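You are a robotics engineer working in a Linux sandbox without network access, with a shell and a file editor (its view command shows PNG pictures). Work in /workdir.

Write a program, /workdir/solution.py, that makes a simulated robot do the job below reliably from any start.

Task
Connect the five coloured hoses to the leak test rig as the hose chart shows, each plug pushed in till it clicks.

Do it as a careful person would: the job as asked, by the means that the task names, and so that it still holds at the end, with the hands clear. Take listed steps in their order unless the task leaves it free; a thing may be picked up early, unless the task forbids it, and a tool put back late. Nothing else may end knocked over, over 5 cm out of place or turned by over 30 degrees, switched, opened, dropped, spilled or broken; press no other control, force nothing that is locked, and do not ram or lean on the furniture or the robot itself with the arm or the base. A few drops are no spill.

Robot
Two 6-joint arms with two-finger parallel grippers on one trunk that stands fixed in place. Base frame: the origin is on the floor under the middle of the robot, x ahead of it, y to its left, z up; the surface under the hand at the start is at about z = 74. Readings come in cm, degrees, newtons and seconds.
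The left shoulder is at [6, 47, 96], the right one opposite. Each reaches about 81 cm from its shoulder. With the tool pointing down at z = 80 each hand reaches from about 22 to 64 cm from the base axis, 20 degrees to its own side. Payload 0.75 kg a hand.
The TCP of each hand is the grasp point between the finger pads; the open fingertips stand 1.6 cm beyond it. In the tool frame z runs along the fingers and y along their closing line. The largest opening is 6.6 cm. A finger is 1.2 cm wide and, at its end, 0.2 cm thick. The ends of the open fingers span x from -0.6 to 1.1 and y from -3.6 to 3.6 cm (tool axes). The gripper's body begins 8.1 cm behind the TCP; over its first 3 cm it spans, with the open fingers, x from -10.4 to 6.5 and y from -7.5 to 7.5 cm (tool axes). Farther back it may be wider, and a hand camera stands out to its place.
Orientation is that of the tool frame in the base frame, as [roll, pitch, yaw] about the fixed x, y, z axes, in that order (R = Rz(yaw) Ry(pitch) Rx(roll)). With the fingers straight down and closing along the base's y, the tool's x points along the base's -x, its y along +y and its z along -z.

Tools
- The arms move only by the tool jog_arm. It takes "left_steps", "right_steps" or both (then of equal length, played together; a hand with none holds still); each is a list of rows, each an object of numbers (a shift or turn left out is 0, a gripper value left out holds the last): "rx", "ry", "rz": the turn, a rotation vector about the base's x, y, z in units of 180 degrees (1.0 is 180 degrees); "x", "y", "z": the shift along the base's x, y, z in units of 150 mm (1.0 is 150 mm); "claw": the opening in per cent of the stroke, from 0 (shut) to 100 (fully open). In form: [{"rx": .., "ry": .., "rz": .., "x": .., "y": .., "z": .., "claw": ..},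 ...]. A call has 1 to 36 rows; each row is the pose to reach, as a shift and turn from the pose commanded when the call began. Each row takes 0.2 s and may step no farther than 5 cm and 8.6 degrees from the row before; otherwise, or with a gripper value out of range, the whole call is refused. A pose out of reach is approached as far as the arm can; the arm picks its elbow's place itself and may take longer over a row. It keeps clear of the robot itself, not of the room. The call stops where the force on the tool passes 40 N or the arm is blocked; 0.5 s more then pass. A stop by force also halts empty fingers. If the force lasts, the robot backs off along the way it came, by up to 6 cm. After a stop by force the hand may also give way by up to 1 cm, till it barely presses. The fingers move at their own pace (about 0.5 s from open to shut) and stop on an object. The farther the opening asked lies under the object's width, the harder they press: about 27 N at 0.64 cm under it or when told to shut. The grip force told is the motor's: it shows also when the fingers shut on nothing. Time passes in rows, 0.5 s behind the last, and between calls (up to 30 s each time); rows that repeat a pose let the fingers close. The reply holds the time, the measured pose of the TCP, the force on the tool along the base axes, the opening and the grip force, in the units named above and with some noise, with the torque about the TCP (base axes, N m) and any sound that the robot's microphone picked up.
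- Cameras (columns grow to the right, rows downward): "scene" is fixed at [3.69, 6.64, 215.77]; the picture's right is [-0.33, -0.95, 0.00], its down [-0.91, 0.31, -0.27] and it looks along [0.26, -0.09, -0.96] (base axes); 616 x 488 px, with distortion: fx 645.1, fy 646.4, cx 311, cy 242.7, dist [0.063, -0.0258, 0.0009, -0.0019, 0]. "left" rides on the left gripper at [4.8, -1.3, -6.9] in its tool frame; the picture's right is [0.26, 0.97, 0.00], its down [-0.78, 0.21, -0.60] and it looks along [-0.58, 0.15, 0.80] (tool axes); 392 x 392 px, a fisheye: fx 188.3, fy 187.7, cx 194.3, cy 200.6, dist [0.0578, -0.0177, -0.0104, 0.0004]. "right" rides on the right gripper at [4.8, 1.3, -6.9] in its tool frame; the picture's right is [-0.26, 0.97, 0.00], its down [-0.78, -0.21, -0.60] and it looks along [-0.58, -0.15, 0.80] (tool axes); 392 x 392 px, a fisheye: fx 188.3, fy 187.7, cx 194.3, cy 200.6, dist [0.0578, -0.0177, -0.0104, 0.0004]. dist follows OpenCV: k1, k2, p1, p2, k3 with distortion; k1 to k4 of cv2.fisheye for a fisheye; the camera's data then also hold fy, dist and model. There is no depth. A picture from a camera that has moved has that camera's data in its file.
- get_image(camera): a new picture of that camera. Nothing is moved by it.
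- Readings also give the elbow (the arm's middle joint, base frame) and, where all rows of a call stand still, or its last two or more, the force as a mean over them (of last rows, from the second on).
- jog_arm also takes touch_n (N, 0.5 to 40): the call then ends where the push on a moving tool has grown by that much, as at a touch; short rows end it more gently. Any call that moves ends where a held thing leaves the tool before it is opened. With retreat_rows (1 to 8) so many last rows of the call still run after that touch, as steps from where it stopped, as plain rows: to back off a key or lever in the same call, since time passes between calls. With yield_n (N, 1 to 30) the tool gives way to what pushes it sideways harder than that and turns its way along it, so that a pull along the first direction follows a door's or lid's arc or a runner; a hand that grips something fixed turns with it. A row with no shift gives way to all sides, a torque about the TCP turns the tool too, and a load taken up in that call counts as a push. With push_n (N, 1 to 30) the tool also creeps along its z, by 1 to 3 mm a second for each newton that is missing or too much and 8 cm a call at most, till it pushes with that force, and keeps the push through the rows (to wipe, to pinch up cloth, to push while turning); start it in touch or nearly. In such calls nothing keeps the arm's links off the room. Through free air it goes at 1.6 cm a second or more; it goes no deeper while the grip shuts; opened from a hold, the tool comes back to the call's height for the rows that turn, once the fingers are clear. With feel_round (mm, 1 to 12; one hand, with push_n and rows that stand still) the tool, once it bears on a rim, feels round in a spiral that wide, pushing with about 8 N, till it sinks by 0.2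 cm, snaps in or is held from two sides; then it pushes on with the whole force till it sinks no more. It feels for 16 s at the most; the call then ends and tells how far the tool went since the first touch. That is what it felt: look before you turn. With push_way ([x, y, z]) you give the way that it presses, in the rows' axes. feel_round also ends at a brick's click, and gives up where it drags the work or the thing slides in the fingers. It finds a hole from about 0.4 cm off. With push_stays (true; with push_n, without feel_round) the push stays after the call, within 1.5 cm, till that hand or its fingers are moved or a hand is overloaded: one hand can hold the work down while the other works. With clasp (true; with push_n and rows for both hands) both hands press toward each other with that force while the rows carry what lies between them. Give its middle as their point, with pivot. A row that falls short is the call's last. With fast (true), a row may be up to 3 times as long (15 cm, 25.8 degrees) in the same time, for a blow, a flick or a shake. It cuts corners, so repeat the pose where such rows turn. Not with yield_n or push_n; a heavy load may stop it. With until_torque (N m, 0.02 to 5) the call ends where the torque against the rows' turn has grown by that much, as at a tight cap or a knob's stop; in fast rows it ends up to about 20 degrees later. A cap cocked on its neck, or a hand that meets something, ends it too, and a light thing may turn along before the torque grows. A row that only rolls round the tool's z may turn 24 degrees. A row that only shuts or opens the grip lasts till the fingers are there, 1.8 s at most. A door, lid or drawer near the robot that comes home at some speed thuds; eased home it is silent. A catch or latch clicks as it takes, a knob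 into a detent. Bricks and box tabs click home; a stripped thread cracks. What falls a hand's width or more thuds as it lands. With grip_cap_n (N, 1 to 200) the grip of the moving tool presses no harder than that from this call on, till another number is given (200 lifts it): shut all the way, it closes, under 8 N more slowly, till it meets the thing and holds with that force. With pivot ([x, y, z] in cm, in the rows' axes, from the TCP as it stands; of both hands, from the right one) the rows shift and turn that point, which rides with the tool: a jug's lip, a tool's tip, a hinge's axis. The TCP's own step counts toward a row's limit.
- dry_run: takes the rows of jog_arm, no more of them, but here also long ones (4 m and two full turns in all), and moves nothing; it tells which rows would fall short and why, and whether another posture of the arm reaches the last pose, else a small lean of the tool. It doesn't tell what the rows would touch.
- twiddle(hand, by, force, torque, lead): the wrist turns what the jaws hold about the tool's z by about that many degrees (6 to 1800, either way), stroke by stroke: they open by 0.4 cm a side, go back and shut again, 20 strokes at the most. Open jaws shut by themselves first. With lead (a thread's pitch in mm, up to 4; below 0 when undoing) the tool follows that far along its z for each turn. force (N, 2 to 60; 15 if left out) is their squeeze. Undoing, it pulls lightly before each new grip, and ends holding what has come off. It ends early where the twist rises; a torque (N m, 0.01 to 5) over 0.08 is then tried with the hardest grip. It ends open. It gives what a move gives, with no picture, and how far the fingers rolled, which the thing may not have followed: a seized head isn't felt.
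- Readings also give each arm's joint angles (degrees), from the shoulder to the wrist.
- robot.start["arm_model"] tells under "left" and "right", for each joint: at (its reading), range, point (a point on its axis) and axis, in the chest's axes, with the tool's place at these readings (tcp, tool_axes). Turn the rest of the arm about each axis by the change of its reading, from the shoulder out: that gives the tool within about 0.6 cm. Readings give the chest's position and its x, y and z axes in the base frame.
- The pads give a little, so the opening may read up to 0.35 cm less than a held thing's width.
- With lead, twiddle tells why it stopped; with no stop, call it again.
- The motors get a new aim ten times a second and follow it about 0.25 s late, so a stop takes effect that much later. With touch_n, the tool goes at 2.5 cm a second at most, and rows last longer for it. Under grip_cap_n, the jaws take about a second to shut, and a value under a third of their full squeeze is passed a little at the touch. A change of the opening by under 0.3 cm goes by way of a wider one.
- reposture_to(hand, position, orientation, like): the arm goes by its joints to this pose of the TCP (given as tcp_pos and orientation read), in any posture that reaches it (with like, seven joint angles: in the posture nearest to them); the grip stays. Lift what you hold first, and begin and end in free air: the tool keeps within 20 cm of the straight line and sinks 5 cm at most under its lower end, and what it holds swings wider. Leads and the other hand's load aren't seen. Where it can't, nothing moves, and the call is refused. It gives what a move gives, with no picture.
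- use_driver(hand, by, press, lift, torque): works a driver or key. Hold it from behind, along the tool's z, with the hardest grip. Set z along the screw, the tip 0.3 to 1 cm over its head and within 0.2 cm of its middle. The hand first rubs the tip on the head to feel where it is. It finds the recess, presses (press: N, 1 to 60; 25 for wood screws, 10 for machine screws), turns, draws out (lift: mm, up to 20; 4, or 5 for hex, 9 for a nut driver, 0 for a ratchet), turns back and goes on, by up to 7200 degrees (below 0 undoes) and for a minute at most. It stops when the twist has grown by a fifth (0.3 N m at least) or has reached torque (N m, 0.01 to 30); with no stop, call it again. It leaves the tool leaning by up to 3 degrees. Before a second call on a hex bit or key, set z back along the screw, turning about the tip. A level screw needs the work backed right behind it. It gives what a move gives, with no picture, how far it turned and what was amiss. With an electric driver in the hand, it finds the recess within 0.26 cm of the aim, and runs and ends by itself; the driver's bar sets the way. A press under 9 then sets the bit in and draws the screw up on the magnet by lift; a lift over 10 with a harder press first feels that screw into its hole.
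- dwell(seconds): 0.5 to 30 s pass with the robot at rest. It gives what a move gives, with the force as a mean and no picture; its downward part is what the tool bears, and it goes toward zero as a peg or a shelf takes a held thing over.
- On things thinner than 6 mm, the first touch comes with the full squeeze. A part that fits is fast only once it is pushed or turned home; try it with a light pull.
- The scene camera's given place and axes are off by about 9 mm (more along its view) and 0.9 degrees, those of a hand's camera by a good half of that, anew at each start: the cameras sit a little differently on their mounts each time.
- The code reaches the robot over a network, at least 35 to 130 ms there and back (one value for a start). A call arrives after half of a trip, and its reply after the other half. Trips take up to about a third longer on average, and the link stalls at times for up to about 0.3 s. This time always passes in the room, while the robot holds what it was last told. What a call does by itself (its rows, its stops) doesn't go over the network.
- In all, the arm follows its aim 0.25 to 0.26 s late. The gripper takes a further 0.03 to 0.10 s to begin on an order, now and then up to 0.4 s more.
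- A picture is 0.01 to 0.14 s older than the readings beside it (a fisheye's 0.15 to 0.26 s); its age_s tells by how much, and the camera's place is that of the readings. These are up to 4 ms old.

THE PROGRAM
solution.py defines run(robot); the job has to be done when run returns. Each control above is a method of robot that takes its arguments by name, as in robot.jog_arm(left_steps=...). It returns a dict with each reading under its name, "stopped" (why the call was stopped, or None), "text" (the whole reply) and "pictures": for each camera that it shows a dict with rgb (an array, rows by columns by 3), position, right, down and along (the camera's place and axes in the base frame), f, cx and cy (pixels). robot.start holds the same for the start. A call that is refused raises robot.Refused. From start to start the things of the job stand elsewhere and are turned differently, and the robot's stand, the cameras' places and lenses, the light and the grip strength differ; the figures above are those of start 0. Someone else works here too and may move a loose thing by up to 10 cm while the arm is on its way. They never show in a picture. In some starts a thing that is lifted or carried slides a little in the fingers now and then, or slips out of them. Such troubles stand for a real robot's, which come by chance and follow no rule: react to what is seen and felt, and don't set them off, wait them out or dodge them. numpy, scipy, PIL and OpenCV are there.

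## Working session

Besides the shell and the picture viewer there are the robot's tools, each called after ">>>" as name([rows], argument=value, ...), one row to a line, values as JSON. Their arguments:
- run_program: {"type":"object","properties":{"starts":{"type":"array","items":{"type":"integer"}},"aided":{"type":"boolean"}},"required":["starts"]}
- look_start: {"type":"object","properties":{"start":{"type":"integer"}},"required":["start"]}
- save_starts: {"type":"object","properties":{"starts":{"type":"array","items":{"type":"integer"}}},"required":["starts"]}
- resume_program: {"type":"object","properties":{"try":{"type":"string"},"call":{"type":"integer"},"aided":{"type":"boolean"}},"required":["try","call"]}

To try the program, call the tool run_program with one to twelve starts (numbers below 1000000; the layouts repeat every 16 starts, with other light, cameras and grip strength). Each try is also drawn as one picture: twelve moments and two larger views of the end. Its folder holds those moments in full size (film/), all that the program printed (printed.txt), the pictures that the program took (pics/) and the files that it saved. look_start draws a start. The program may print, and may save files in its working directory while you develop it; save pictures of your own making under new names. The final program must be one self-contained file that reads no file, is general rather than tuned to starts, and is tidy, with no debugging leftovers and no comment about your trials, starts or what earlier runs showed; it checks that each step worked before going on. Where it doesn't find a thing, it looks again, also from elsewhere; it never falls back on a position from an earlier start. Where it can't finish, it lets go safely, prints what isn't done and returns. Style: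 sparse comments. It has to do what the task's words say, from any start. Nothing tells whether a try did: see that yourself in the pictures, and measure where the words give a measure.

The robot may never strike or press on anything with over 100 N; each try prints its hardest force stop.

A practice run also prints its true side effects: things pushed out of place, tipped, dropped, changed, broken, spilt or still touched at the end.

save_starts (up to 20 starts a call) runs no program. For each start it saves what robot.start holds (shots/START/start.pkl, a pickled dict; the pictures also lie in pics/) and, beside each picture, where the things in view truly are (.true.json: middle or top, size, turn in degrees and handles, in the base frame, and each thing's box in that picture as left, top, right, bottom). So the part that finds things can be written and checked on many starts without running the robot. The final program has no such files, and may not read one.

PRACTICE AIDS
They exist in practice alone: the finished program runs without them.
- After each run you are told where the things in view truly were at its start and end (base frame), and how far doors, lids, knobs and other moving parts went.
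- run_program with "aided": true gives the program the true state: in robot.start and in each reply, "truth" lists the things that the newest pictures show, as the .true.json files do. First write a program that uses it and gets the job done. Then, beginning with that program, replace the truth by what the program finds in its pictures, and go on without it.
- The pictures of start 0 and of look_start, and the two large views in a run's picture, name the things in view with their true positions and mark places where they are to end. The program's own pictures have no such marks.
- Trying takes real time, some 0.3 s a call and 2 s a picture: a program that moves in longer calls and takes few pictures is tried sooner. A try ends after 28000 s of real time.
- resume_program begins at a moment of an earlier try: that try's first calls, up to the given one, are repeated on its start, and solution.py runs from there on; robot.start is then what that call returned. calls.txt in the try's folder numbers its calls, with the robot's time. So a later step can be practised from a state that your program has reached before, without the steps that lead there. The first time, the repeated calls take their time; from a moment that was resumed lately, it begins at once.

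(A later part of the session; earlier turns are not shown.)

```bash
cd /workdir && sed -n 1,560p solution.py
```

```text
"""Connects five hoses to the leak test rig as its chart shows. Units: cm, N; angles in radians unless named."""
import itertools
from contextlib import suppress

import cv2
import numpy as np
from scipy.spatial import ConvexHull, KDTree
from scipy.spatial.transform import Rotation

X, Y, Z = np.eye(3)
DEG = np.pi / 180


class Failed(Exception):
    pass


def turn(vector):
    return Rotation.from_rotvec(vector).as_matrix()


def angle(matrix):
    return Rotation.from_matrix(matrix).as_rotvec()


def norm(v):
    return np.linalg.norm(v, axis=-1)


def unit(v):
    return v / (norm(v)[..., None] + 1e-12)


def dot(a, b):
    return (a * b).sum(-1)


def beyond(value, limit):
    return np.maximum(value - limit, 0)


def wrapped(degrees):
    return (degrees + 180) % 360 - 180


def about(axis, degrees):
    return turn(np.multiply.outer(np.radians(degrees), axis))


def tool_axes(tilt, heading=0.0, roll=0.0):
    """Fingers down, leaned forward by tilt, rolled about the heading (degrees)."""
    return about(Z, heading) @ about(X, roll) @ about(Y, 180 - tilt)


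def between(a, b, count):
    way = angle(b[1] @ a[1].T)
    return [(a[0] + k * (b[0] - a[0]), turn(k * way) @ a[1]) for k in np.linspace(0, 1, count + 1)[1:]]


def cheapest(costs, extra, most=60):
    """The least of costs[k] + extra(k) and its k; extra is worked out only where it can matter."""
    best = np.inf, None
    for k in np.argsort(costs)[:most]:
        if costs[k] + 0.2 >= best[0]:
            break
        total = costs[k] + extra(k)
        if total < best[0]:
            best = total, k
    return best


# ---------------------------------------------------------------- arm

JOINTS = [0, 1, 3, 4, 5, 6]
STROKE = 6.6
SAG = np.array([0, -1.25, -0.6, 0, 0, 0]) * DEG
STICTION = np.array([0.3, 0.72, 0.33, 0.1, 0.1, 0.17]) * DEG
STIFFNESS = np.array([150, 350, 350, 55, 100, 20]) / DEG


class Arm:
    """One arm in the frame of its own readings; aims are advanced by what the soft joints lag."""

    def __init__(self, robot, side):
        self.robot, self.side = robot, side
        model, chest = robot.start["arm_model"][side], np.array(robot.start["chest position"])
        self.zero = np.radians(model["at"])[JOINTS]
        self.points = np.array(model["point"])[JOINTS] + chest
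        self.axes = np.array(model["axis"])[JOINTS]
        self.tool = np.array(model["tcp"]) + chest, turn(angle(np.array(model["tool_axes"]).T))
        self.wrist = (self.points[4] - self.tool[0]) @ self.tool[1]
        self.links = norm(self.points[[1, 4]] - self.points[2])
        self.sag, self.astray, self.clicks, self.pops = SAG, True, 0, 0
        self.read(robot.start)
        self.aim = self.p, self.R

    def read(self, reply):
        self.stopped = reply.get("stopped") or ("out of reach" if "out of reach" in reply.get("text", "") else None)
        self.clicks += "snap" in str(reply.get("heard"))
        self.pops += "pop" in str(reply.get("heard"))
        self.p = np.array(reply[self.side + "_tcp_pos"])
        self.R = Rotation.from_euler("xyz", reply[self.side + "_orientation"], degrees=True).as_matrix()
        self.opening = reply[self.side + "_opening"]
        told = np.radians(reply[self.side + "_joint angles"])[JOINTS]
        solved = self.inverse(self.p, self.R, told)
        self.q = told if solved is None else solved

    def forward(self, q):
        R, shift, axes, points = np.eye(3), np.zeros(3), [], []
        for axis, point, step in zip(self.axes, self.points, turn(self.axes * (q - self.zero)[:, None])):
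            axes.append(R @ axis)
            points.append(R @ point + shift)
            shift = shift + R @ (point - step @ point)
            R = R @ step
        p, axes = R @ self.tool[0] + shift, np.array(axes)
        return p, R @ self.tool[1], np.r_[np.cross(axes, p - points).T, axes.T]

    def inverse(self, p, R, q):
        weight = np.array([1, 1, 1, 20, 20, 20])
        for _ in range(30):
            at, turned, jacobian = self.forward(q)
            error, jacobian = np.r_[p - at, angle(R @ turned.T)] * weight, jacobian * weight[:, None]
            if norm(error) < 1e-3:
                return q
            step = np.linalg.solve(jacobian.T @ jacobian + 0.01 * np.eye(6), jacobian.T @ error)
            q = q + step * min(1, 0.5 / abs(step).max())
        return None

    def reserve(self, p, R):
        """How much farther the wrist could be from the shoulder."""
        return sum(self.links) - norm(p + R @ self.wrist - self.points[1])

    def wrist_angles(self, p, R):
        """The wrist's bend, swing and spin at these poses, in degrees."""
        (upper, fore), way, fingers = self.links, p + R @ self.wrist - self.points[1], R[..., 2]
        length, out = norm(way)[..., None], unit(way)
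        up = unit(Z - out * out[..., 2:])
        dip = np.arccos(np.clip((fore ** 2 + length ** 2 - upper ** 2) / (2 * fore * length), -1, 1))
        forearm, under = out * np.cos(dip) - up * np.sin(dip), -out * np.sin(dip) - up * np.cos(dip)
        hinge = unit(np.cross(forearm, fingers))
        bend, swing = np.arccos(np.clip([dot(forearm, fingers), dot(hinge, np.cross(forearm, under))], -1, 1))
        return np.degrees([bend, swing, np.arctan2(dot(hinge, R[..., 0]), dot(hinge, R[..., 1]))])

    def effort(self, p, R):
        """How awkward these poses are for the joints; infinite where the arm should not go."""
        (bend, swing, spin), reserve = abs(self.wrist_angles(p, R)), self.reserve(p, R)
        cost = beyond(4.5, reserve) ** 2 / 3 + beyond(22, bend) ** 2 / 30 + beyond(swing, 90) ** 2 / 300
        return np.where((reserve > 1) & (bend > 8) & (bend < 116) & (swing < 130) & (spin < 160), cost, np.inf)

    def detour(self, pose):
        """A pose to pass if the short turn to this one would spin the wrist through its stop."""
        p, R = map(np.array, zip((self.p, self.R), *between((self.p, self.R), pose, 12)))
        return [(p[6], R[6] @ about(Z, 180))] if abs(np.diff(self.wrist_angles(p, R)[2])).max() > 300 else []

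    def reposture(self, p, R):
        euler = Rotation.from_matrix(R).as_euler("xyz", degrees=True)
        self.read(self.robot.reposture_to(hand=self.side, position=list(map(float, p)), orientation=euler.tolist(),
                                          like=np.insert(self.zero / DEG, 2, 0).tolist()))
        self.sag, self.astray = SAG, bool(self.stopped)
        self.aim = self.slack() if self.stopped else (np.array(p, float), R)

    def slack(self):
        """The aim at which the arm stays where it is and presses on nothing."""
        return self.forward(self.q + self.sag)[:2]

    def lag(self):
        aimed = self.inverse(*self.aim, self.q)
        return np.zeros(6) if aimed is None else aimed - self.q - self.sag

    def advance(self, p, R, wrench):
        """The aim that takes up the joints' friction toward this pose, and the aim that gets the tool there."""
        q, lag = self.inverse(p, R, self.q), self.lag()
        if q is None or self.reserve(p, R) < 0.3:
            raise Failed(f"the {self.side} arm does not reach")
        share, grip = np.clip((q - self.q) / (0.12 * DEG), -1, 1), np.clip(lag, -STICTION, STICTION)
        friction = share * STICTION + (1 - abs(share)) * grip
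        strain = 0 if wrench is None else self.forward(self.q)[2].T @ wrench / STIFFNESS
        return [self.forward(aim + self.sag + friction)[:2] for aim in (self.q + lag - grip, q + strain)]

    def move(self, poses, pace=3.5, opening=None, wrench=None):
        """Goes through the poses; a wrench is given where the tool is to end in touch, exerting it."""
        poses = self.detour(poses[0]) + poses
        before = self.inverse(*poses[-2], self.q) if len(poses) > 1 else self.q
        braced, last = self.advance(*poses[-1], wrench)
        short = len(poses) == 1 and norm(poses[0][0] - self.p) < 2.5
        stops = [braced] if short and norm(braced[0] - self.aim[0]) > 0.25 else []
        path = (stops or [self.aim]) + [(p + 0.8 * Z, R) for p, R in poses[:-1]] + [last]
        legs = [(a, b[0] - a[0], angle(b[1] @ a[1].T)) for a, b in zip(path, path[1:])]
        marks = np.cumsum([0] + [max(norm(d) / pace, norm(w) / (7.5 * DEG), 1e-3) for _, d, w in legs])
        steps = np.r_[0.5, np.ones(int(marks[-1])), 0.5] if marks[-1] > 0.4 else np.ones(1)
        for at in np.interp(np.cumsum(steps) / steps.sum() * marks[-1], marks, np.arange(len(marks))):
            leg = min(int(at), len(legs) - 1)
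            (p, R), d, w = legs[leg]
            stops.append((p + (at - leg) * d, turn((at - leg) * w) @ R))
        for first in range(0, len(stops), 36):
            self.play(stops[first:first + 36], opening)
            if self.stopped:
                raise Failed(f"the {self.side} arm stopped: {self.stopped}")
        if wrench is None and before is not None:
            sense = np.sign(self.q - before) * (abs(self.q - before) > 0.15 * DEG)
            miss = np.clip(self.lag() - sense * STICTION, -DEG, DEG) * abs(sense)
            self.sag = np.clip(self.sag + 0.5 * miss, -4 * DEG, 4 * DEG)

    def play(self, stops, opening=None):
        rows = []
        for p, R in stops:
            values = np.r_[(p - self.aim[0]) / 15, angle(R @ self.aim[1].T) / np.pi]
            rows.append(dict(zip(("x", "y", "z", "rx", "ry", "rz"), values.tolist())))
            if opening is not None:
                rows[-1]["claw"] = float(np.clip(100 * opening / STROKE, 0, 100))
        self.read(self.robot.jog_arm(**{self.side + "_steps": rows}))
        self.aim = stops[-1]
        if self.stopped or norm(self.aim[0] - self.p) > 12:
            self.aim, self.astray = self.slack(), True

    def grip(self, opening):
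        self.play([self.aim], opening)

    def relax(self):
        self.play(between(self.aim, self.slack(), 3))


# ---------------------------------------------------------------- pictures and shapes

def blur(image, sigma):
    return cv2.GaussianBlur(np.asarray(image, np.float32), (0, 0), sigma)


def grow(mask, pixels):
    disc = cv2.getStructuringElement(cv2.MORPH_ELLIPSE, (2 * pixels + 1,) * 2)
    return cv2.dilate(mask.astype(np.uint8), disc) > 0


def sample(image, pixels):
    flat = np.asarray(pixels, np.float32).reshape(-1, 2)
    table = np.pad(flat, ((0, 512 - len(flat) % 512), (0, 0))).reshape(-1, 512, 2)
    values = cv2.remap(np.asarray(image, np.float32), table, None, cv2.INTER_LINEAR)
    return values.reshape(-1, *image.shape[2:])[:len(flat)].reshape(pixels.shape[:-1] + image.shape[2:])


def lattice(*ranges):
    return np.stack(np.meshgrid(*ranges, indexing="ij"), -1).reshape(-1, len(ranges)).astype(float)


def spread(half, step):
    return step * np.arange(-round(half / step), round(half / step) + 1)


def prism(x_range, radius, sides):
    """Corners of a prism along x, with one pair of them on the y axis."""
    x, phi = lattice(x_range, np.arange(sides) * 2 * np.pi / sides).T
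    return np.c_[x, radius * np.cos(phi), radius * np.sin(phi)]


class Solid:
    def __init__(self, corners, colour=(0, 0, 0)):
        self.planes = np.unique(ConvexHull(corners).equations.round(4), axis=0).astype(np.float32)
        self.middle = np.mean(corners, 0)
        self.radius = norm(corners - self.middle).max()
        self.colour = colour


def cast(solids, origin, rays):
    """For each ray: the distance to the first solid, that solid's index (or -1) and its normal."""
    flat = rays.reshape(-1, 3).astype(np.float32)
    depth, which, normal = np.full(len(flat), 1e4), np.full(len(flat), -1), np.zeros_like(flat)
    for k, solid in enumerate(solids):
        way = (solid.middle - origin).astype(np.float32)
        clear = way @ way - solid.radius ** 2
        near = np.flatnonzero(flat @ way > (np.sqrt(clear) if clear > 0 else -np.inf))
        slope = solid.planes[:, :3] @ flat[near].T + np.float32(1e-9)
        reach = -(solid.planes @ np.r_[origin, 1]).astype(np.float32)[:, None] / slope
        entries = np.where(slope < 0, reach, 0)
        entry = entries.max(0)
        hit = entry < np.minimum(np.where(slope > 0, reach, 1e4).min(0), depth[near])
        near = near[hit]
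        depth[near], which[near], normal[near] = entry[hit], k, solid.planes[entries[:, hit].argmax(0), :3]
    return depth.reshape(rays.shape[:-1]), which.reshape(rays.shape[:-1]), normal.reshape(rays.shape)


# Finger points as (tool x, distance outward from the pad, tool z).
FINGER_EDGES = np.array([[[0.61, 0.1, 1.6], [1.21, 1.49, -1.48]], [[-2.8, 0.69, -5.13], [-0.42, 0.03, 1.45]]])
FINGER_PARTS = [np.array(part) for part in (
    [[0.65, 0, 1.65], [0.65, 0.15, 1.65], [-0.42, 0, 1.55], [1.55, 2.2, -3], [-2, 2.2, -3], [-3, 0.72, -5.7],
     [2.05, 0.78, -5.7]],
    [[1.5, 2.1, -2.9], [1.5, 3.3, -3.3], [1.85, 4, -4.1], [2.1, 3.9, -5.3], [2.4, 2.9, -8], [2.4, 1.2, -8],
     [2.05, 0.9, -5.7], [-2, 2.1, -2.9], [-2.2, 3.3, -3.2], [-2.5, 4.1, -4.1], [-3, 4.2, -5.3], [-3.6, 3.5, -8],
     [-3.6, 1, -8], [-3, 0.8, -5.7]])]


def on_finger(points, side, opening):
    return (points + Y * opening / 2) * [1, side, 1]


class Camera:
    """A hand's fisheye; place and axes are in the tool frame."""

    def __init__(self, picture, arm):
        self.focal, self.centre = np.array([picture["f"], picture["fy"]]), np.array([picture["cx"], picture["cy"]])
        self.terms = np.r_[np.asarray(picture["dist"])[::-1], 1]
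        self.place = (picture["position"] - arm.p) @ arm.R
        self.axes = turn(angle(arm.R.T @ np.array([picture[k] for k in ("right", "down", "along")]).T))
        flat = (np.dstack(np.indices(picture["rgb"].shape[:2])[::-1]) - self.centre) / self.focal
        angles = np.linspace(0, 1.3, 500)
        off_axis = np.interp(norm(flat), angles * np.polyval(self.terms, angles ** 2), angles)
        self.rays = np.dstack([unit(flat) * np.sin(off_axis)[..., None], np.cos(off_axis)]) @ self.axes.T
        self.field = (off_axis < 63 * DEG) & (self.rays[..., 2] > 0.2)
        self.field[[0, -1]] = self.field[:, [0, -1]] = False

    def pixels(self, ways):
        ways = ways @ self.axes
        side = np.hypot(ways[..., 0], ways[..., 1]) + 1e-9
        off_axis = np.arctan2(side, ways[..., 2])
        scale = off_axis * np.polyval(self.terms, np.minimum(off_axis, 1.3) ** 2) / side
        return self.centre + self.focal * ways[..., :2] * scale[..., None]

    def calibrate(self, shots):
        """Finds the camera's true place from the outlines of the open fingers in (rgb, opening) shots."""
        along = np.linspace(0.05, 0.95, 12)[:, None]
        for step, width in ((0.2, 4), (0.07, 2), (0.025, 1.2)):
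            places, score = self.place + lattice(*[spread(n * step, step) for n in (7, 7, 10)]), 0
            for (rgb, opening), side, edge in itertools.product(shots, (-1, 1), FINGER_EDGES):
                shade = blur(np.sqrt(rgb.mean(2)), 0.8)
                a, b = on_finger(edge, side, opening)
                points = a + along * (b - a)
                tangent = unit(np.gradient(self.pixels(points - self.place), axis=0))
                out = tangent[:, ::-1] * [side * width, -side * width]
                pixels = self.pixels(points - places[:, None])
                score = score + np.clip(sample(shade, pixels + out) - sample(shade, pixels - out), -1, 5).mean(1)
            self.place = places[np.argmax(score)]

    def unhidden(self, opening):
        fingers = [Solid(on_finger(part, side, opening)) for part in FINGER_PARTS for side in (-1, 1)]
        return self.field & ~grow(cast(fingers, self.place, self.rays)[1] >= 0, 3)


class View:
    """A picture with the pose (p, R) of the tool that took it, in the rig's frame."""

    def __init__(self, camera, rgb, opening, p, R):
        self.camera, self.rgb, self.p, self.R = camera, rgb.astype(np.float32), p, R
        self.free = camera.unhidden(opening)

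    @property
    def eye(self):
        return self.p + self.R @ self.camera.place

    def rays(self):
        return self.camera.rays @ self.R.T

    def pixels(self, points):
        return self.camera.pixels((points - self.eye) @ self.R)


# ---------------------------------------------------------------- rig
# The rig's frame: x = 0 in the front of its boxes, y = 0 in their middle, z = 0 on the table.

DARK, SLATE, LIGHT, AZURE = (65, 66, 68), (96, 107, 116), (171, 172, 174), (60, 95, 140)
BOXES = [("SILENCER", 5.75, 36.82, 30.1, 9.06, DARK), ("REGULATOR", 6.59, 27.92, 20.14, 9.99, SLATE),
         ("FILL VALVE", 7.7, 17.22, 0.8, 10.5, LIGHT), ("LEAK SENSOR", 9.8, -1.85, -18.12, 13.96, AZURE),
         ("SEAL HEAD", 6.26, -20.8, -28.2, 10.14, LIGHT), ("TANK", 3.76, -29.94, -37.46, 9.06, SLATE)]
PORTS = [("VENT", 2.62, 33.5), ("AIR", 1.67, 24), ("EXHAUST", 4.4, 14.5), ("SUPPLY", 3.7, 9), ("OUT", 1.95, 3.5),
         ("INLET", 2.85, -4.5), ("TEST", 2.37, -10), ("REFERENCE", 4.63, -15.5), ("PART", 2.49, -24.5),
         ("VOLUME", 4.02, -33.75)]
SOCKETS = np.array([[-1.23, y, 4.93] for _, _, y in PORTS])
TEXELS = 30


def draw_front():
    front = np.zeros((15 * TEXELS, 80 * TEXELS, 3), np.float32)

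    def area(left, right, top, bottom):
        return front[round((15 - top) * TEXELS):round((15 - bottom) * TEXELS),
                     round((40 - left) * TEXELS):round((40 - right) * TEXELS)]

    def write(text, width, y, z):
        sizes = {"I ": 0.28, "FLT": 0.61, "EPSVXY": 0.667, "OG": 0.78, "M": 0.83}
        ends = np.cumsum([0] + [next((w for k, w in sizes.items() if letter in k), 0.722) for letter in text])
        em = width / (ends[-1] - 0.07)
        ends = y + (ends[-1] / 2 - ends) * em
        for letter, left, right in zip(text, ends, ends[1:]):
            glyph = cv2.putText(np.zeros((120, 120), np.uint8), letter, (20, 95), cv2.FONT_HERSHEY_SIMPLEX, 3, 255, 15)
            u, v, w, h = cv2.boundingRect(glyph)
            if w:
                bearing = em * (0.015 if letter in "ATVXY" else 0.035)
                patch = area(left - bearing, right + bearing, z + 0.344 * em, z - 0.344 * em)
                ink = cv2.resize(glyph[v:v + h, u:u + w], patch.shape[1::-1], interpolation=cv2.INTER_AREA) / 255
                patch += ink[..., None] * ((35 if patch.mean() > 125 else 255) - patch)

    for title, width, left, right, _, colour in BOXES:
        area(left + 0.5, right - 0.5, 15, 0)[:] = colour
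        write(title, width, (left + right) / 2, 8.34)
    for label, width, y in PORTS:
        write(label, width, y, 6.87)
    area(-5.04, -15.0, 13.17, 9.71)[:] = 195, 190, 150
    return blur(front, 0.8)


FRONT = draw_front()
RIG = ([Solid(lattice((0, 8.44), box[2:4], (0.5, box[4])), box[5]) for box in BOXES]
       + [Solid(lattice((-0.4, 9), (-39.2, 39.2), (0, 0.88)), (125, 120, 119)),
          Solid(lattice((-0.63, -0.47), (-39.2, 39.2), (0.65, 0.87)), (194,) * 3),
          Solid(lattice((-3, 9), (-41, 41), (-1, 0)), (170,) * 3)]
       + [Solid(socket + part[:, [0, 2, 1]], (grey,) * 3) for socket in SOCKETS for part, grey in (
           (prism((0, 1), 0.97, 16), 171), (prism((-0.01, 0.1), 0.37, 12), 71),
           (prism((0.46, 1.3), 1.2, 6), 119))])


def render_rig(view):
    """The rig as the view should show it: colours, the points seen, and where they can be trusted."""
    rays = view.rays()
    depth, which, normal = cast(RIG, view.eye, rays)
    points = view.eye + np.minimum(depth, 60)[..., None] * rays
    shade = 1 - 0.45 * abs(normal[..., 1]) + 0.02 * normal[..., 2]
    rgb = np.array([solid.colour for solid in RIG])[which] * shade[..., None]
    x, y, z = np.moveaxis(points, -1, 0)
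    front = (which >= 0) & (which < len(BOXES)) & (normal[..., 0] < -0.5)
    if front.any():
        rgb[front] = sample(FRONT, np.c_[40 - y[front], 15 - z[front]] * TEXELS - 0.5)
    digits = (abs(y + 10) < 4.5) & (abs(z - 11.4) < 0.95)
    return rgb, points, (which >= 0) & (z > -0.01) & ~digits & ~((x > 1.5) & (z > 8.5))


def contrast(rgb, mask, sigma):
    """Band-passed log colours of even local strength, blind to exposure and colour cast."""
    mask = mask.astype(np.float32)[..., None]

    def mean(image, s):
        return blur(image * mask, s).reshape(image.shape) / (blur(mask, s)[..., None] + 1e-4)

    level = np.log(mean(rgb, sigma) + 25)
    band = level - mean(level, 2.5 * sigma)
    return mask * band / np.sqrt(mean((band ** 2).sum(2, keepdims=True), 3 * sigma) + 0.006)


def shrink(image, factor):
    return cv2.resize(np.asarray(image, np.float32), None, fx=1 / factor, fy=1 / factor, interpolation=cv2.INTER_AREA)


def search_rig(view, usable, shifts, sigma):
    rgb, points, known = render_rig(view)
    model, seen = contrast(rgb, known, sigma), np.dstack([contrast(view.rgb, usable, sigma), usable])
    marks = known & view.camera.field & (norm(model) > 0.4)
    if not marks.any():
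        return
    points, model = (part[marks][::1 + marks.sum() // 1500] for part in (points, model))
    scores = []
    for batch in np.array_split(shifts, 1 + len(shifts) // 200):
        found = sample(seen, view.pixels(points - batch[:, None]))
        scores += list((found[..., :3] * model).sum((1, 2)) / (found[..., 3] @ norm(model) ** 2 + 30) ** 0.75)
    view.p = view.p + shifts[np.argmax(scores)]


def align_rig(view, usable, start, doubt, levels):
    """Moves the view's pose till the rig matches; returns the correlation and the pose's information matrix."""
    match, information = 0, np.zeros((6, 6))
    for factor, sigma in levels:
        rgb, points, known = render_rig(view)
        known &= view.camera.field
        if (known & usable).sum() < 300:
            return 0, np.zeros((6, 6))
        points = points[known]
        pixels, flow = view.pixels(points), np.zeros(known.shape + (2, 6), np.float32)
        ways = list(np.eye(3)) + [np.cross(axis, points - view.p) for axis in np.eye(3)]
        flow[known] = np.stack([(view.pixels(points - 1e-3 * way) - pixels) * 1e3 for way in ways], -1)
        flow, rgb = flow[factor // 2::factor, factor // 2::factor] / factor, shrink(rgb, factor)
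        for _ in range(4):
            warped = np.zeros(known.shape + (4,), np.float32)
            warped[known] = sample(np.dstack([view.rgb, usable]), view.pixels(points))
            warped = shrink(warped, factor)
            mask = warped[..., 3] > 0.95
            model, seen = contrast(rgb, mask, sigma), contrast(warped[..., :3], mask, sigma)
            inner = ~grow(~mask, 1)
            weight = (1 / (1 + (blur(norm(seen - model) ** 2, 2 * sigma) / 0.4) ** 2))[inner]
            dv, du = (slope[inner] for slope in np.gradient((model + seen) / 2, axis=(0, 1)))
            jacobian = (du[..., None] * flow[inner][:, None, 0] + dv[..., None] * flow[inner][:, None, 1])
            weighted = (jacobian * weight[:, None, None]).reshape(-1, 6).T / (15 * sigma ** 2)
            information, prior = weighted @ jacobian.reshape(-1, 6), np.diag(1 / np.square(doubt))
            gone = np.r_[view.p - start[0], angle(view.R @ start[1].T)]
            step = -np.linalg.solve(information + prior, weighted @ (seen - model)[inner].ravel() + prior @ gone)
            view.p, view.R = view.p + step[:3], turn(step[3:]) @ view.R
            match = (seen * model).sum() / np.sqrt((seen ** 2).sum() * (model ** 2).sum() + 1)
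    return match, information


# ---------------------------------------------------------------- plugs
# A plug's frame: x toward its nose; ferrule from -2.5, six-sided body from -1.7 to 1.1, nose to 2.5.

COLOURS = ("black", "blue", "green", "red", "yellow")
NOSE, LYING, MIDDLE = 2.5, 0.8, -0.35 * X
BODY = prism((-1.65, 0.95), 0.89, 6)
CORE = np.concatenate([prism(np.linspace(-1.4, 0.7, 5), radius, 6) for radius in (0.3, 0.65)])
FACES = np.array([[0, np.cos(a), np.sin(a), -0.77] for a in (np.arange(6) + 0.5) * 60 * DEG]
                 + [[-1, 0, 0, -1.65], [1, 0, 0, -0.95]])
EDGES = np.array([[k, k + 6, k, (k - 1) % 6] for k in range(6)]
                 + [[6 * end + k, 6 * end + (k + 1) % 6, k, 6 + end] for end in (0, 1) for k in range(6)])


class Plug:
    def __init__(self, colour, pose, quality):
        self.colour, self.pose, self.quality = colour, pose, quality
        self.p, (self.roll, self.pitch, self.heading) = pose[:3], wrapped(pose[3:])
        self.R = Rotation.from_euler("xyz", pose[3:], degrees=True).as_matrix()


def others(colour):
    return [other for other in COLOURS if other != colour]


def frames(poses):
    return poses[..., :3], Rotation.from_euler("xyz", poses[..., 3:], degrees=True).as_matrix()


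def balanced(view):
    """The picture relative to the colour and the local brightness of the table."""
    rays = view.rays()
    x, y, _ = np.moveaxis(view.eye + rays * view.eye[2] / np.maximum(-rays[..., 2:], 1e-3), -1, 0)
    table = view.free & (x < -1.5) & (x > -29) & (abs(y) < 48)
    rgb = blur(view.rgb / (np.median(view.rgb[table if table.sum() > 500 else view.free], 0) + 1), 0.6)
    bare = table & (rgb.min(2) > 0.6) & (np.ptp(rgb, axis=2) < 0.12)
    sums = cv2.resize(blur(shrink(np.dstack([rgb.mean(2) * bare, bare]), 4), 5), bare.shape[::-1]) + 0.02
    return rgb * sums[..., 1:] / sums[..., :1]


def tint(rgb, colour):
    r, g, b = np.moveaxis(rgb, -1, 0)
    if colour == "black":
        return np.clip(0.75 - 2 * rgb.max(-1) + rgb.min(-1), 0, None)
    return np.clip({"blue": b - np.maximum(r, 2 * g - b), "green": g - np.maximum(r, b), "red": r - np.maximum(g, 2 * g - b),
                    "yellow": np.minimum(r, g) - b - abs(r - g) / 2}[colour], 0, None)


def painted(rgb, colour):
    return tint(rgb, colour) > (0.15 if colour == "black" else 0.05 + 0.18 * rgb.max(-1))


def outline_score(view, image, poses, width):
    """Mean step of the image across the body's outline for each pose; pixels that are NaN do not count."""
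    places, axes = frames(poses)
    width = max(width * view.camera.focal[0] / norm(places[0] - view.eye), 1.1 + 3 * width)
    corners = view.pixels(places[:, None] + BODY @ axes.transpose(0, 2, 1))
    facing = np.einsum("nij,ni->nj", axes, view.eye - places) @ FACES[:, :3].T + FACES[:, 3] > 0
    n, edge = np.nonzero(facing[:, EDGES[:, 2]] != facing[:, EDGES[:, 3]])
    a, b = corners[n, EDGES[edge, 0]], corners[n, EDGES[edge, 1]]
    out = unit(b - a)[:, ::-1] * [width, -width]
    out *= np.sign(((a - corners.mean(1)[n]) * out).sum(1, keepdims=True))
    pixels = a + np.array([0.125, 0.375, 0.625, 0.875])[:, None, None] * (b - a)
    step = np.nan_to_num(sample(image, pixels - out) - sample(image, pixels + out), nan=0.25).mean(0)
    return np.bincount(n, step * norm(b - a), len(places)) / (np.bincount(n, norm(b - a), len(places)) + 1e-9)


def maximise(score, start, scatter, rounds=10, count=250):
    random = np.random.default_rng(0)
    trials = start + scatter * random.normal(size=(2 * count, len(start)))
    for _ in range(rounds):
        scores = score(trials)
        best = trials[np.argsort(-scores)[:count // 8]]
        trials = best[:8].mean(0) + random.normal(size=(count, len(best))) @ (best - best.mean(0)) * 1.2 / len(best) ** 0.5
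        trials[0] = best[0]
    return best[0], scores.max()
```

```bash
cd /workdir && sed -n 561,1000p solution.py
```

```text
def paint_image(view, rgb, usable, colour, place):
    """1 where the colour is as strong as at the place, 0 on the table, NaN where something else is in the way."""
    spots = view.pixels(place + lattice(*[spread(0.5, 0.25)] * 2, [0]))
    glare = np.clip(np.median(sample(rgb, spots)) / 0.45, 1, 1.3) if colour == "black" else 1
    image = tint(rgb / glare, colour)
    level = np.percentile(sample(image, spots), 65)
    foreign = np.any([painted(rgb, other) for other in others(colour)], 0) & ~painted(rgb, colour)
    return np.where(usable & ~foreign, np.minimum(image / max(level, 0.1), 1), np.nan).astype(np.float32)


def fit_plug(shots, colour, start, doubt):
    """The plug that best suits these (view, paint image) shots; its quality is that in the last one."""
    def score(poses):
        return (sum(outline_score(*shot, poses, width) for shot in shots)
                - 0.03 * np.sqrt(1 + ((poses - start) / doubt) ** 2).sum(1))

    pose = start
    for width, scatter in ((0.25, [0.35, 0.35, 0.35, 1, 8, 8]), (0.1, [0.15, 0.15, 0.15, 10, 3, 4])):
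        pose, _ = maximise(score, pose, np.minimum(scatter, doubt), 8, 160)
    (view, image), (p, R) = shots[-1], frames(pose)
    core = sample(image, view.pixels(p + CORE @ R.T))
    flaws = 1.5 * beyond((core < 0.3).mean(), 0.07) + beyond(np.isnan(core).mean(), 0.3) * (0.8 if colour == "black" else 0.2)
    flaws += 0.4 * beyond(norm(p - view.eye) / view.eye[2], 1.55)
    return Plug(colour, pose, outline_score(view, image, pose[None], 0.3)[0] - flaws)


def follow_hose(view, image, plug, steps):
    """Rows of (x, y, z, heading toward the plug) along the hose from the plug's tail, and how well it shows."""
    paths, scores = np.r_[plug.p - NOSE * plug.R[:, 0], plug.heading][None, None], np.zeros(1)
    for _ in range(steps):
        old, bend = lattice(range(len(paths)), spread(24, 8)).astype(int).T
        headings = paths[old, -1, 3] + bend
        axes = about(Z, headings)
        points = paths[old, -1, :3] - 0.6 * axes[..., 0]
        points[:, 2] = 0.8 * points[:, 2] + 0.06
        left, middle, right = (sample(image, view.pixels(points + k * axes[..., 1])) for k in (-0.6, 0, 0.6))
        scores = scores[old] + np.nan_to_num(middle - np.nan_to_num(left + right) / 2, nan=0.15) - (bend / 45) ** 2
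        best = np.argsort(-scores)[:60]
        paths, scores = np.hstack([paths[old], np.c_[points, headings][:, None]])[best], scores[best]
    return paths[0], scores[0] / steps


def orient(view, image, plug):
    """Turns the plug round if its hose shows at the other end; it counts for less if none shows."""
    turned = Plug(plug.colour, np.r_[plug.p + 2 * plug.R @ MIDDLE, -plug.roll, -plug.pitch, plug.heading + 180], 0)
    shown = {way: follow_hose(view, image, way, 6)[1] for way in (plug, turned)}
    best = max(shown, key=lambda way: shown[way] + 0.1 * way.R[0, 0])
    return Plug(plug.colour, best.pose, plug.quality - 0.7 * beyond(0.22, shown[best]))


def leading(poses, scores, apart, most):
    """The best few poses that differ from one another; two plugs that touch also look like one that lies across."""
    rivals = np.flatnonzero(scores > max(0.27, 0.75 * scores.max()))
    for _ in range(most):
        if len(rivals):
            best = poses[rivals[scores[rivals].argmax()]]
            rivals = rivals[norm(wrapped(2 * (poses[rivals] - best)) / apart) > 2]
            yield best


def find_plugs(view, colours=COLOURS, middle=(-17, 0), half=(17, 48)):
    """Plugs that lie on the table, the clearest first."""
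    xs, ys = (centre + spread(extent, 0.125) for centre, extent in zip(middle, half))
    rgb, patch = balanced(view), lattice(xs, ys, [LYING]).reshape(len(xs), len(ys), 3)
    top = sample(np.dstack([rgb, view.usable]), view.pixels(patch))
    seen = (top[..., 3] > 0.9) & (patch[..., 0] < -0.8)
    bare, plugs = seen & ~np.any([painted(top[..., :3], colour) for colour in COLOURS], 0), []
    trials = lattice(spread(0.9, 0.3), spread(0.9, 0.3), [0], [0], [0], np.arange(-90, 90, 12))
    trials[:, :3] -= frames(trials)[1] @ MIDDLE
    for colour in colours:
        share = np.mean([painted(gain * top[..., :3], colour) & seen for gain in (0.95, 0.88, 0.8)], 0)
        density = blur(share, 4) / (blur(np.maximum(share, bare), 4) + 0.1) * (blur(bare, 14) > 0.15)
        peaks = (density > 0.62) & (density == cv2.dilate(density, np.ones((15, 15))))
        peaks &= grow(painted(1.3 * top[..., :3], colour) & seen, 7)
        places = []
        for place in patch[peaks][np.argsort(-density[peaks])]:
            if len(places) < 8 and all(norm(place - other) > 1 for other in places):
                places.append(place)
                image, poses = paint_image(view, rgb, view.usable, colour, place), trials + np.r_[place, 0, 0, 0]
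                scores = outline_score(view, image, poses, 0.35)
                for pose in leading(poses, scores, [1.2, 1.2, 1, 1, 1, 45], 4):
                    plugs.append(orient(view, image, fit_plug([(view, image)], colour, pose, [2, 2, 0.15, 15, 3, 40])))
    plugs = [plug for plug in plugs if plug.quality > 0.33 and plug.p[0] + NOSE * abs(plug.R[0, 0]) < 1]
    return distinct(sorted(plugs, key=lambda plug: -plug.quality))


def find_again(view, plug):
    near = [other for other in find_plugs(view, [plug.colour], plug.p[:2], (6, 6)) if norm(other.p - plug.p) < 3]
    return min(near, key=lambda other: norm(other.p - plug.p) / 5 - other.quality, default=None)


def vacant(view, plug):
    """Whether the table shows where the plug, or something that hides it, should."""
    image = paint_image(view, balanced(view), view.usable, plug.colour, plug.p)
    return (sample(image, view.pixels(plug.p + CORE @ plug.R.T)) < 0.3).mean() > 0.2


def distinct(plugs):
    kept = []
    for plug in plugs:
        if all(other.colour != plug.colour or norm(other.p - plug.p) > 1.6 for other in kept):
            kept.append(plug)
    return kept


def plug_shadow(view, plugs):
    """Pixels that plugs at these (place, axes) may cover."""
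    solids = [Solid(p + prism((-2.6, 1.3), 1.1, 8) @ R.T) for p, R in plugs]
    return cast(solids, view.eye, view.rays())[1] >= 0


def hose_points(view, usable, cells, ends):
    """Points over these cells where a hose shows; ends tells for each colour how many of its plugs are in the rig."""
    rgb, points = balanced(view), [np.zeros((0, 3))]
    lying, arching = (np.c_[cells, np.interp(cells[:, 0], (-19, -12, -6), heights)]
                      for heights in ((0.5, 0.5, 0.5), (0.5, 3.2, 4.9)))
    for colour, count in ends.items():
        mask = painted(1.15 * rgb, colour) & usable
        for layer in ([lying], [lying, arching], [arching])[count]:
            points.append(layer[sample(mask, view.pixels(layer)) > 0.5])
    return np.concatenate(points)


def between_fingers(view, held, colours):
    """Pixels of these colours where a hose would show that lies across the held plug."""
    def region(corners):
        return cast([Solid(held[0] + corners @ held[1].T)], view.camera.place, view.camera.rays)[1] == 0

    rgb, seen = balanced(view), np.zeros_like(view.free)
    for colour in colours:
        if colour == "black":
            beside = region(lattice((-3.5, -2), (-1.5, 1.5), (0, 1))) & ~region(1.1 * BODY)
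            zone = (region(0.85 * BODY) | beside) & view.free & ~region(prism((-3.2, -1.6), 0.62, 8))
            seen |= zone & (rgb.max(2) < 0.42) & (np.ptp(rgb, axis=2) < 0.25 * rgb.max(2))
        else:
            seen |= region(lattice((-1.2, 2), (-1.1, 1.1), (0.3, 2.2))) & (tint(rgb, colour) > 0.02 + 0.18 * rgb.max(2))
    return ~grow(~seen, 1)


def rim(x, radius, degrees, roll=None):
    """Points on a rim of the plug by their angle from above, with outward ways; six-sided if a roll is given."""
    face = degrees if roll is None else np.round((degrees - roll) / 60) * 60 + roll
    phi, face = np.radians(degrees), np.radians(face)
    radius = radius / np.cos(phi - face)
    return np.c_[0 * phi + x, radius * np.sin(phi), radius * np.cos(phi)], np.c_[0 * phi, np.sin(face), np.cos(face)]


def plug_marks(view, colour, roll):
    """Edges and bright rims of a plug seen from behind: (image, is a bright line, weight, rim)."""
    rgb = balanced(view)
    light, white = np.log(rgb.mean(2) + 0.1), np.log(rgb.min(2) + 0.15)
    paint = -light if colour == "black" else 2 * tint(rgb, colour) / (rgb.max(2) + 0.3)
    top = np.arange(-75, 76, 10)
    return [(paint, False, 1, rim(0.95, 0.77, top, roll)),
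            (paint, False, 0.7, rim(-1.65, 0.77, np.r_[85:150:10, -85:-150:-10], roll)),
            (-paint, False, 0.3, rim(-1.72, 0.45, spread(90, 15))),
            (light, True, 0.7, rim(-1.66, 0.73, top, roll)),
            (white, True, 1, rim(-2.48, 0.42, spread(100, 12.5)))]


def marks_score(view, marks, places, axes):
    total = 0
    for image, bright_line, weight, (points, ways) in marks:
        middle, outside = (view.pixels(places[:, None] + at @ axes.transpose(0, 2, 1))
                           for at in (points, points + 0.05 * ways))
        out = unit(outside - middle) * (2.5 if bright_line else 1.5)
        inner, outer = sample(image, middle - out), sample(image, middle + out)
        strength = 2 * sample(image, middle) - inner - outer - abs(inner - outer) / 2 if bright_line else inner - outer
        total = total + weight * np.arcsinh(strength / 0.2).mean(1)
    return total


def fit_held(view, colour, held, opening):
    """The held plug's (place, axes) in the tool frame, sought near the given ones, and how well it shows."""
    marks = plug_marks(view, colour, 30 if opening < 1.57 else 0)
    place, axes, doubt = view.p + view.R @ held[0], view.R @ held[1], np.array([0.25, 0.03, 0.12, 5, 3, 0.7])

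    def score(poses):
        shifts, turns = frames(poses)
        return (marks_score(view, marks, place + shifts @ axes.T, axes @ turns)
                - 0.06 * np.sqrt(1 + (poses / doubt) ** 2).sum(1))

    pose, quality = max((maximise(score, np.r_[along, np.zeros(5)], [0.3, 0.06, 0.2, 5, 5, 1], 12)
                         for along in (-0.7, -0.2, 0.2, 0.7, 1.3)), key=lambda fit: fit[1])
    shift, turned = frames(pose * [1, 1, 1, 0, 1, 1])
    return (held[0] + held[1] @ shift, held[1] @ turned), quality


# ---------------------------------------------------------------- chart

DOTS = np.array([23.2, 16.5, 9.8, 5.9, 2.1, -3.4, -7.2, -11, -17.1, -23.2])


def chart_colours(view):
    """The colours of the chart's row of dots, which stand for the sockets from left to right; None if unclear."""
    zs, ys = np.arange(10, 28, 0.2), np.arange(-48, 48, 0.2)
    plane = lattice([22], zs, ys)[:, [0, 2, 1]].reshape(len(zs), len(ys), 3)
    sheet = sample(view.rgb * view.free[..., None], view.pixels(plane))
    sheet = (sheet + 5) / (cv2.morphologyEx(blur(sheet, 1), cv2.MORPH_CLOSE, np.ones((21, 21))) + 5)
    disc = cv2.getStructuringElement(cv2.MORPH_ELLIPSE, (5, 5))
    blots = blur(cv2.morphologyEx(1 - sheet.min(2), cv2.MORPH_OPEN, disc), 2.5)
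    blots -= np.maximum(np.roll(blots, 9, 1), np.roll(blots, -9, 1))

    def cells(rows):
        y, z, scale, slope, skew = rows.T[..., None]
        return np.stack([y + scale * DOTS + skew * (DOTS ** 2 - 200) - ys[0], z + slope * DOTS - zs[0]], -1) / 0.2

    def score(rows):
        return sample(blots, cells(rows)).mean(1)

    rows = lattice(spread(20, 0.5), 19 + spread(5, 0.5), 1 + spread(0.15, 0.03), spread(0.06, 0.03), spread(0.004, 0.002))
    row, _ = maximise(score, rows[score(rows).argmax()], [0.3, 0.3, 0.015, 0.015, 0.001])
    dots = sample(blur(sheet, 1.5), cells(row[None]))[0]
    tints = np.array([tint(dots, colour) for colour in COLOURS])
    names = [COLOURS[k] for k in tints.argmax(0)]
    clear = tints.max(0).min() > 0.05 and sample(blots, cells(row[None])).min() > 0.1
    return names if clear and all(names.count(colour) == 2 for colour in COLOURS) else None


# ---------------------------------------------------------------- hand

BENCH = np.array([55.0, 0, 74])
HOLD = 1.15 * Z
MOUNT_EDGE = np.array([14.7, 0, 90])
TRAVEL, WALL = 8, -58
SEATED = SOCKETS - 1.1 * X
HAND_POINTS = np.r_[lattice([-10.4, 6.5], [-4, 0, 4], [-8.1]), lattice([-4, 0, 4], [-7.5, 7.5], [-8.1]),
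                    lattice([-3, 2], [-5.8, 0, 5.8], [-4.5])]
BLOCKS = np.array([(front, box[2], box[3], top) for box, topper in zip(BOXES, (13.5, 14.5, 14, 14, 12, 17))
                   for front, top in ((0, box[4]), (2, topper))])
FINGERS = [Solid(part) for part in FINGER_PARTS]
TILTS = np.array([0, 8, 15, 20, 25, 30, 35, 40])


def nominal_hold(tilt, along=-0.3, reverse=0):
    """The (place, axes) in the tool frame of a plug gripped this far ahead of its middle."""
    axes = tool_axes(tilt).T @ about(Z, reverse)
    return HOLD - along * axes[:, 0], axes


def carrying(held, point, heading=0.0, roll=0.0):
    """The tool pose that has the held plug level at this point."""
    R = about(Z, heading) @ about(X, roll) @ held[1].T
    return point - R @ held[0], R


def backed(pose, distance):
    return pose[0] - distance * pose[1][..., 2], pose[1]


def crowding(p, R, opening, mount, ports):
    """A cost for the hand coming near table, wall, mount, rig or the plugs in these ports; infinite where it may hit."""
    x, y, z = np.moveaxis(p[..., None] + R @ HAND_POINTS.T, -2, 0)[..., None]
    front, left, right, top = BLOCKS.T
    gap = np.minimum(np.maximum.reduce([front - x, y - left, right - y, z - top]),
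                     np.minimum.reduce([z, y - WALL, np.maximum(x - mount[0], z - mount[2])])).min((-1, -2))
    knobs = np.vstack([SOCKETS + 0.8 * X] + [SEATED[port] + np.outer((0.5, -0.7, -1.7), X) for port in ports])
    knobs = (knobs - p[..., None, :]) @ R
    knobs[..., 1] = abs(knobs[..., 1]) - np.asarray(opening)[..., None] / 2
    room = np.min([(knobs @ part.planes[:, :3].T + part.planes[:, 3]).max(-1) for part in FINGERS], (0, -1)) - 0.9
    return np.where((gap > 0.5) & (room > -0.1), 2 * beyond(2, gap) ** 2 + 8 * beyond(0.7, room) ** 2, np.inf)


class Grasp:
    """A way to take a lying plug: the tool's pose, the ways to it and up from it, and how the plug is then held."""

    def __init__(self, pose, litter, opening, tilt, along, reverse, lift):
        self.pose, self.opening, (p, R) = pose, opening, pose
        place, axes = nominal_hold(tilt, along, reverse)
        self.held = place - lift * axes[:, 2], axes
        across, aside, _ = ((litter[litter[:, 2] > 1.5] - p) @ R).T
        offsets = spread(1.2, 0.4)
        meets = np.exp(-across ** 2 / 3 - (aside - offsets[:, None]) ** 2 / 0.5).sum(1)
        self.dodge = offsets[np.argmin(meets + abs(offsets))] * unit(R[:, 1] * [1, 1, 0])
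        centre, back = p + R @ self.held[0], 1.3 * self.dodge - 2 * R @ axes[:, 0]
        out = p + back - beyond((centre + back)[0], -7.8) * X
        self.way_in = [backed((p + self.dodge, R), height / -R[2, 2]) for height in (11, 7 + 2 * abs(R[2, 1]))]
        self.way_out = [(out + 0.3 * Z, R), (out + max(TRAVEL - centre[2], 1) * Z, R)]


class Hand:
    """An arm with its camera, moved in the rig's frame; each look at the rig corrects its readings."""

    def __init__(self, robot, side, filled):
        self.robot, self.side, self.sign, self.filled = robot, side, 1 if side == "left" else -1, filled
        self.arm = Arm(robot, side)
        self.camera = Camera(robot.start["pictures"][side], self.arm)
        self.origin, self.facing, self.held = BENCH, np.eye(3), None
        self.error, self.usual, self.sureness = np.zeros(6), np.zeros(6), np.zeros((6, 6))

    def pose(self, error=None):
        error = self.error if error is None else error
        return (self.arm.p - self.origin) @ self.facing + error[:3], turn(error[3:]) @ self.facing.T @ self.arm.R

    def reading(self, p, R):
        return self.origin + (p - self.error[:3]) @ self.facing.T, self.facing @ turn(-self.error[3:]) @ R

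    def station(self, x, y, z, tilt):
        """A pose x from the rig's front, y from the robot's middle to this hand's side, z over the table."""
        return np.array([x, ((BENCH - self.origin) @ self.facing)[1] + self.sign * y, z]), tool_axes(tilt)

    def move(self, *poses, **how):
        self.arm.move([self.reading(*pose) for pose in poses], **how)

    def settle(self, pose, tolerance):
        for _ in range(3):
            self.move(pose, pace=1.5)
            if norm(self.pose()[0] - pose[0]) < tolerance:
                break

    def take(self, grasp, shift):
        """Comes down with the fingers shut, so that no hose gets between them, opens just over the thing and grips it."""
        p, R = grasp.pose[0] + shift, grasp.pose[1]
        over = backed((p, R), 1.9 / -R[2, 2])
        self.arm.grip(0)
        self.move((over[0] + grasp.dodge, R), pace=1.5)
        if grasp.dodge.any():
            self.move(over, opening=grasp.opening)
        else:
            self.arm.grip(grasp.opening)
        self.settle(backed((p, R), 1), 0.25)
        self.move((p, R), wrench=np.zeros(6))
        self.arm.grip(0)
        return p, R

    def park(self, y=20):
        pose = self.station(-17, y, 21, 8)
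        if norm(self.pose()[0] - pose[0]) > 3:
            with suppress(Failed):
                self.move(pose, pace=4.5, opening=STROKE)
        if self.arm.astray or norm(self.pose()[0] - pose[0]) > 5:
            self.arm.reposture(*self.reading(*pose))

    def let_go(self):
        self.held = None
        self.arm.grip(max(2.8, self.arm.opening))
        p, R = self.pose()
        self.move(backed((p, R), max(4, (12 - p[2]) / -R[2, 2])), pace=2)

    def snap(self):
        self.arm.read(self.robot.dwell(seconds=0.5))
        return self.robot.get_image(camera=self.side)["pictures"][self.side]["rgb"]

    def locate(self, rgb):
        """Searches the whole bench for the rig."""
        view = View(self.camera, rgb, self.arm.opening, *self.pose())
        start = view.p, view.R
        search_rig(view, view.free, lattice(spread(12, 3), spread(18, 1), spread(4, 1)), 3)
        match, _ = align_rig(view, view.free, start, [10] * 3 + [5 * DEG] * 3, ((4, 1), (4, 1), (2, 1), (1, 1.2)))
        return view if match > 0.6 else None

    def look(self):
        """A view placed by the rig in it."""
        view = View(self.camera, self.snap(), self.arm.opening, *self.pose(self.usual))
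        start, doubt = (view.p, view.R), np.array([0.5] * 3 + [1.2 * DEG] * 3)
        plugs = [(SEATED[port], np.eye(3)) for port in self.filled]
        held = [(view.p + view.R @ self.held[0], view.R @ self.held[1])] if self.held else []
        rgb = balanced(view)
        hoses = painted(rgb, "red") | painted(rgb, "green") | (tint(rgb, "yellow") > 0.3)
        usable = view.free & ~grow(hoses, 2) & ~plug_shadow(view, plugs + held)
        fits, (p, R) = [], self.pose(np.zeros(6))
        for reach in (1, 0, 0, 2.7, 0, 0):
            if reach:
                view.p, view.R = start
                search_rig(view, usable, reach * lattice(spread(1, 1), spread(1.5, 0.25), spread(1.5, 0.25)), 2.5)
            fit = align_rig(view, usable, start, doubt, [(2, 1.2)] * 2 + [(1, 1.2)] * 2)
            fits.append((*fit, np.r_[view.p - p, angle(view.R @ R.T)]))
            if fit[0] > 0.6:
                break
        view.match, information, error = max(fits, key=lambda fit: fit[0])
        view.placed = view.match > 0.44 and norm((error - self.usual) / doubt) < 9
        if view.placed:
            weight = np.linalg.inv(np.linalg.inv(information + 1e-3 * np.eye(6)) + np.diag((doubt / 2) ** 2))
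            self.sureness = 0.75 * self.sureness + weight
            self.usual = self.usual + np.linalg.solve(self.sureness + np.diag(doubt ** -2), weight @ (error - self.usual))
            self.error = error
        view.p, view.R = self.pose()
        view.usable = view.free & ~plug_shadow(view, plugs)
        return view

    def reserve(self, point):
        return self.arm.reserve(*self.reading(point, tool_axes(0)))

    def effort(self, p, R, opening=3):
        return self.arm.effort(*self.reading(p, R)) + crowding(p, R, opening, MOUNT_EDGE - self.origin, self.filled)

    def way_effort(self, *poses):
        steps = [step for a, b in zip(poses, poses[1:]) for step in between(a, b, 6)]
        return self.effort(*map(np.array, zip(*steps)), 2).max()

    def peer(self, point):
        """Looks down on the point from as nearly above as the arm reaches."""
        back, aside, tilt, heading = lattice(np.arange(0, 16, 2), np.arange(0, 21, 2), (0, 8, 16), (0, 20, 40)).T
        R = tool_axes(tilt, -self.sign * heading)
        eyes = np.c_[min(point[0] - 1, -10) - back, point[1] + self.sign * aside, 19 + 0 * back]
        p, middle = eyes - R @ self.camera.place, R @ self.camera.axes[:, 2]
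        margins = cv2.distanceTransform(self.camera.unhidden(STROKE).astype(np.uint8), cv2.DIST_L2, 3)
        margin = sample(margins, self.camera.pixels(np.einsum("ni,nij->nj", point - eyes, R)))
        cost = (np.hypot(back, aside) / 2 + heading / 25 + 20 * beyond(0.78, dot(unit(point - eyes), middle))
                + beyond(32, margin) / 4)
        best = np.argmin(cost + self.effort(p, R))
        self.move((p[best], R[best]), pace=4.5, opening=STROKE)
        return self.look()

    def plan_insertion(self, held, port):
        """The least effort of putting a plug so held into the port, and the roll for it."""
        rolls = -self.sign * np.arange(-10, 36, 5)
        costs = abs(rolls) / 15 + abs(rolls / 22) ** 3 + np.maximum(
            *(self.effort(*carrying(held, SEATED[port] - gap * X, 0, rolls), 2.8) for gap in (0, 3.5)))
        return costs.min(), rolls[costs.argmin()]

    def way_to_port(self, held, port):
        front = carrying(held, SOCKETS[port] - (NOSE + 2) * X, 0, self.plan_insertion(held, port)[1])
        return [(front[0] + (TRAVEL - SOCKETS[port, 2]) * Z - X, front[1]), front]

    def plan_grasp(self, plug, port=None, litter=np.zeros((0, 3)), whim=0):
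        """The cheapest (cost, grasp), fit for the port if one is given; whim varies the choice after failures."""
        skews = np.array([0, -15, 15, -30, 30])
        options = lattice(TILTS, (0, -12, 12, -24, 24), skews, (0, 180) if port is None else [0], (-0.3, -1, 0.3), (3, 2.4))
        tilt, roll, skew, reverse, along, opening = options.T
        cost = ((roll / 14) ** 2 + (skew / 20) ** 2 + 1.5 * abs(along + 0.3) + 2 * beyond(along, 0) + 2 * (3 - opening)
                + min(whim, 3) * np.random.default_rng(whim).random(len(options)) ** 0.3 * 2)
        heading, opening = plug.heading + skew + reverse, opening + abs(skew) / 35
        R = tool_axes(tilt, heading, roll)
        lift = beyond(opening / 2 * np.sin(abs(roll) * DEG) + 0.55, plug.p[2])
        p = plug.p + np.outer(along, plug.R[:, 0]) - R @ HOLD - lift[:, None] * tool_axes(0, heading, roll)[..., 2]
        ahead, aside, _ = np.moveaxis((litter - (p + R @ HOLD)[:, None]) @ about(Z, heading), -1, 0)
        under = (np.clip(1.5 - abs(ahead + 0.2), 0, 0.5) * np.clip(abs(aside) - 0.4, 0, 0.4)
                 * np.clip(opening[:, None] / 2 + 0.55 - abs(aside), 0, 0.5))
        cost += under @ np.where(litter[:, 2] < 2.4, 6, 1.2) + 30 * beyond(lift, 0.25) + self.effort(p, R, opening)
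        cost[np.isinf(self.effort(*backed((p, R), 8)))] = np.inf
        if port is None:
            cost += abs(tilt - 15) / 20
        else:
            entering = np.array([self.plan_insertion(nominal_hold(option), port)[0] for option in TILTS])
            cost += abs(tilt - 29) / 5 + entering[np.searchsorted(TILTS, tilt)]
            cost += 4 * (along < -0.5) * (plug.colour == "black")  # its rear would not show against the fingers
```

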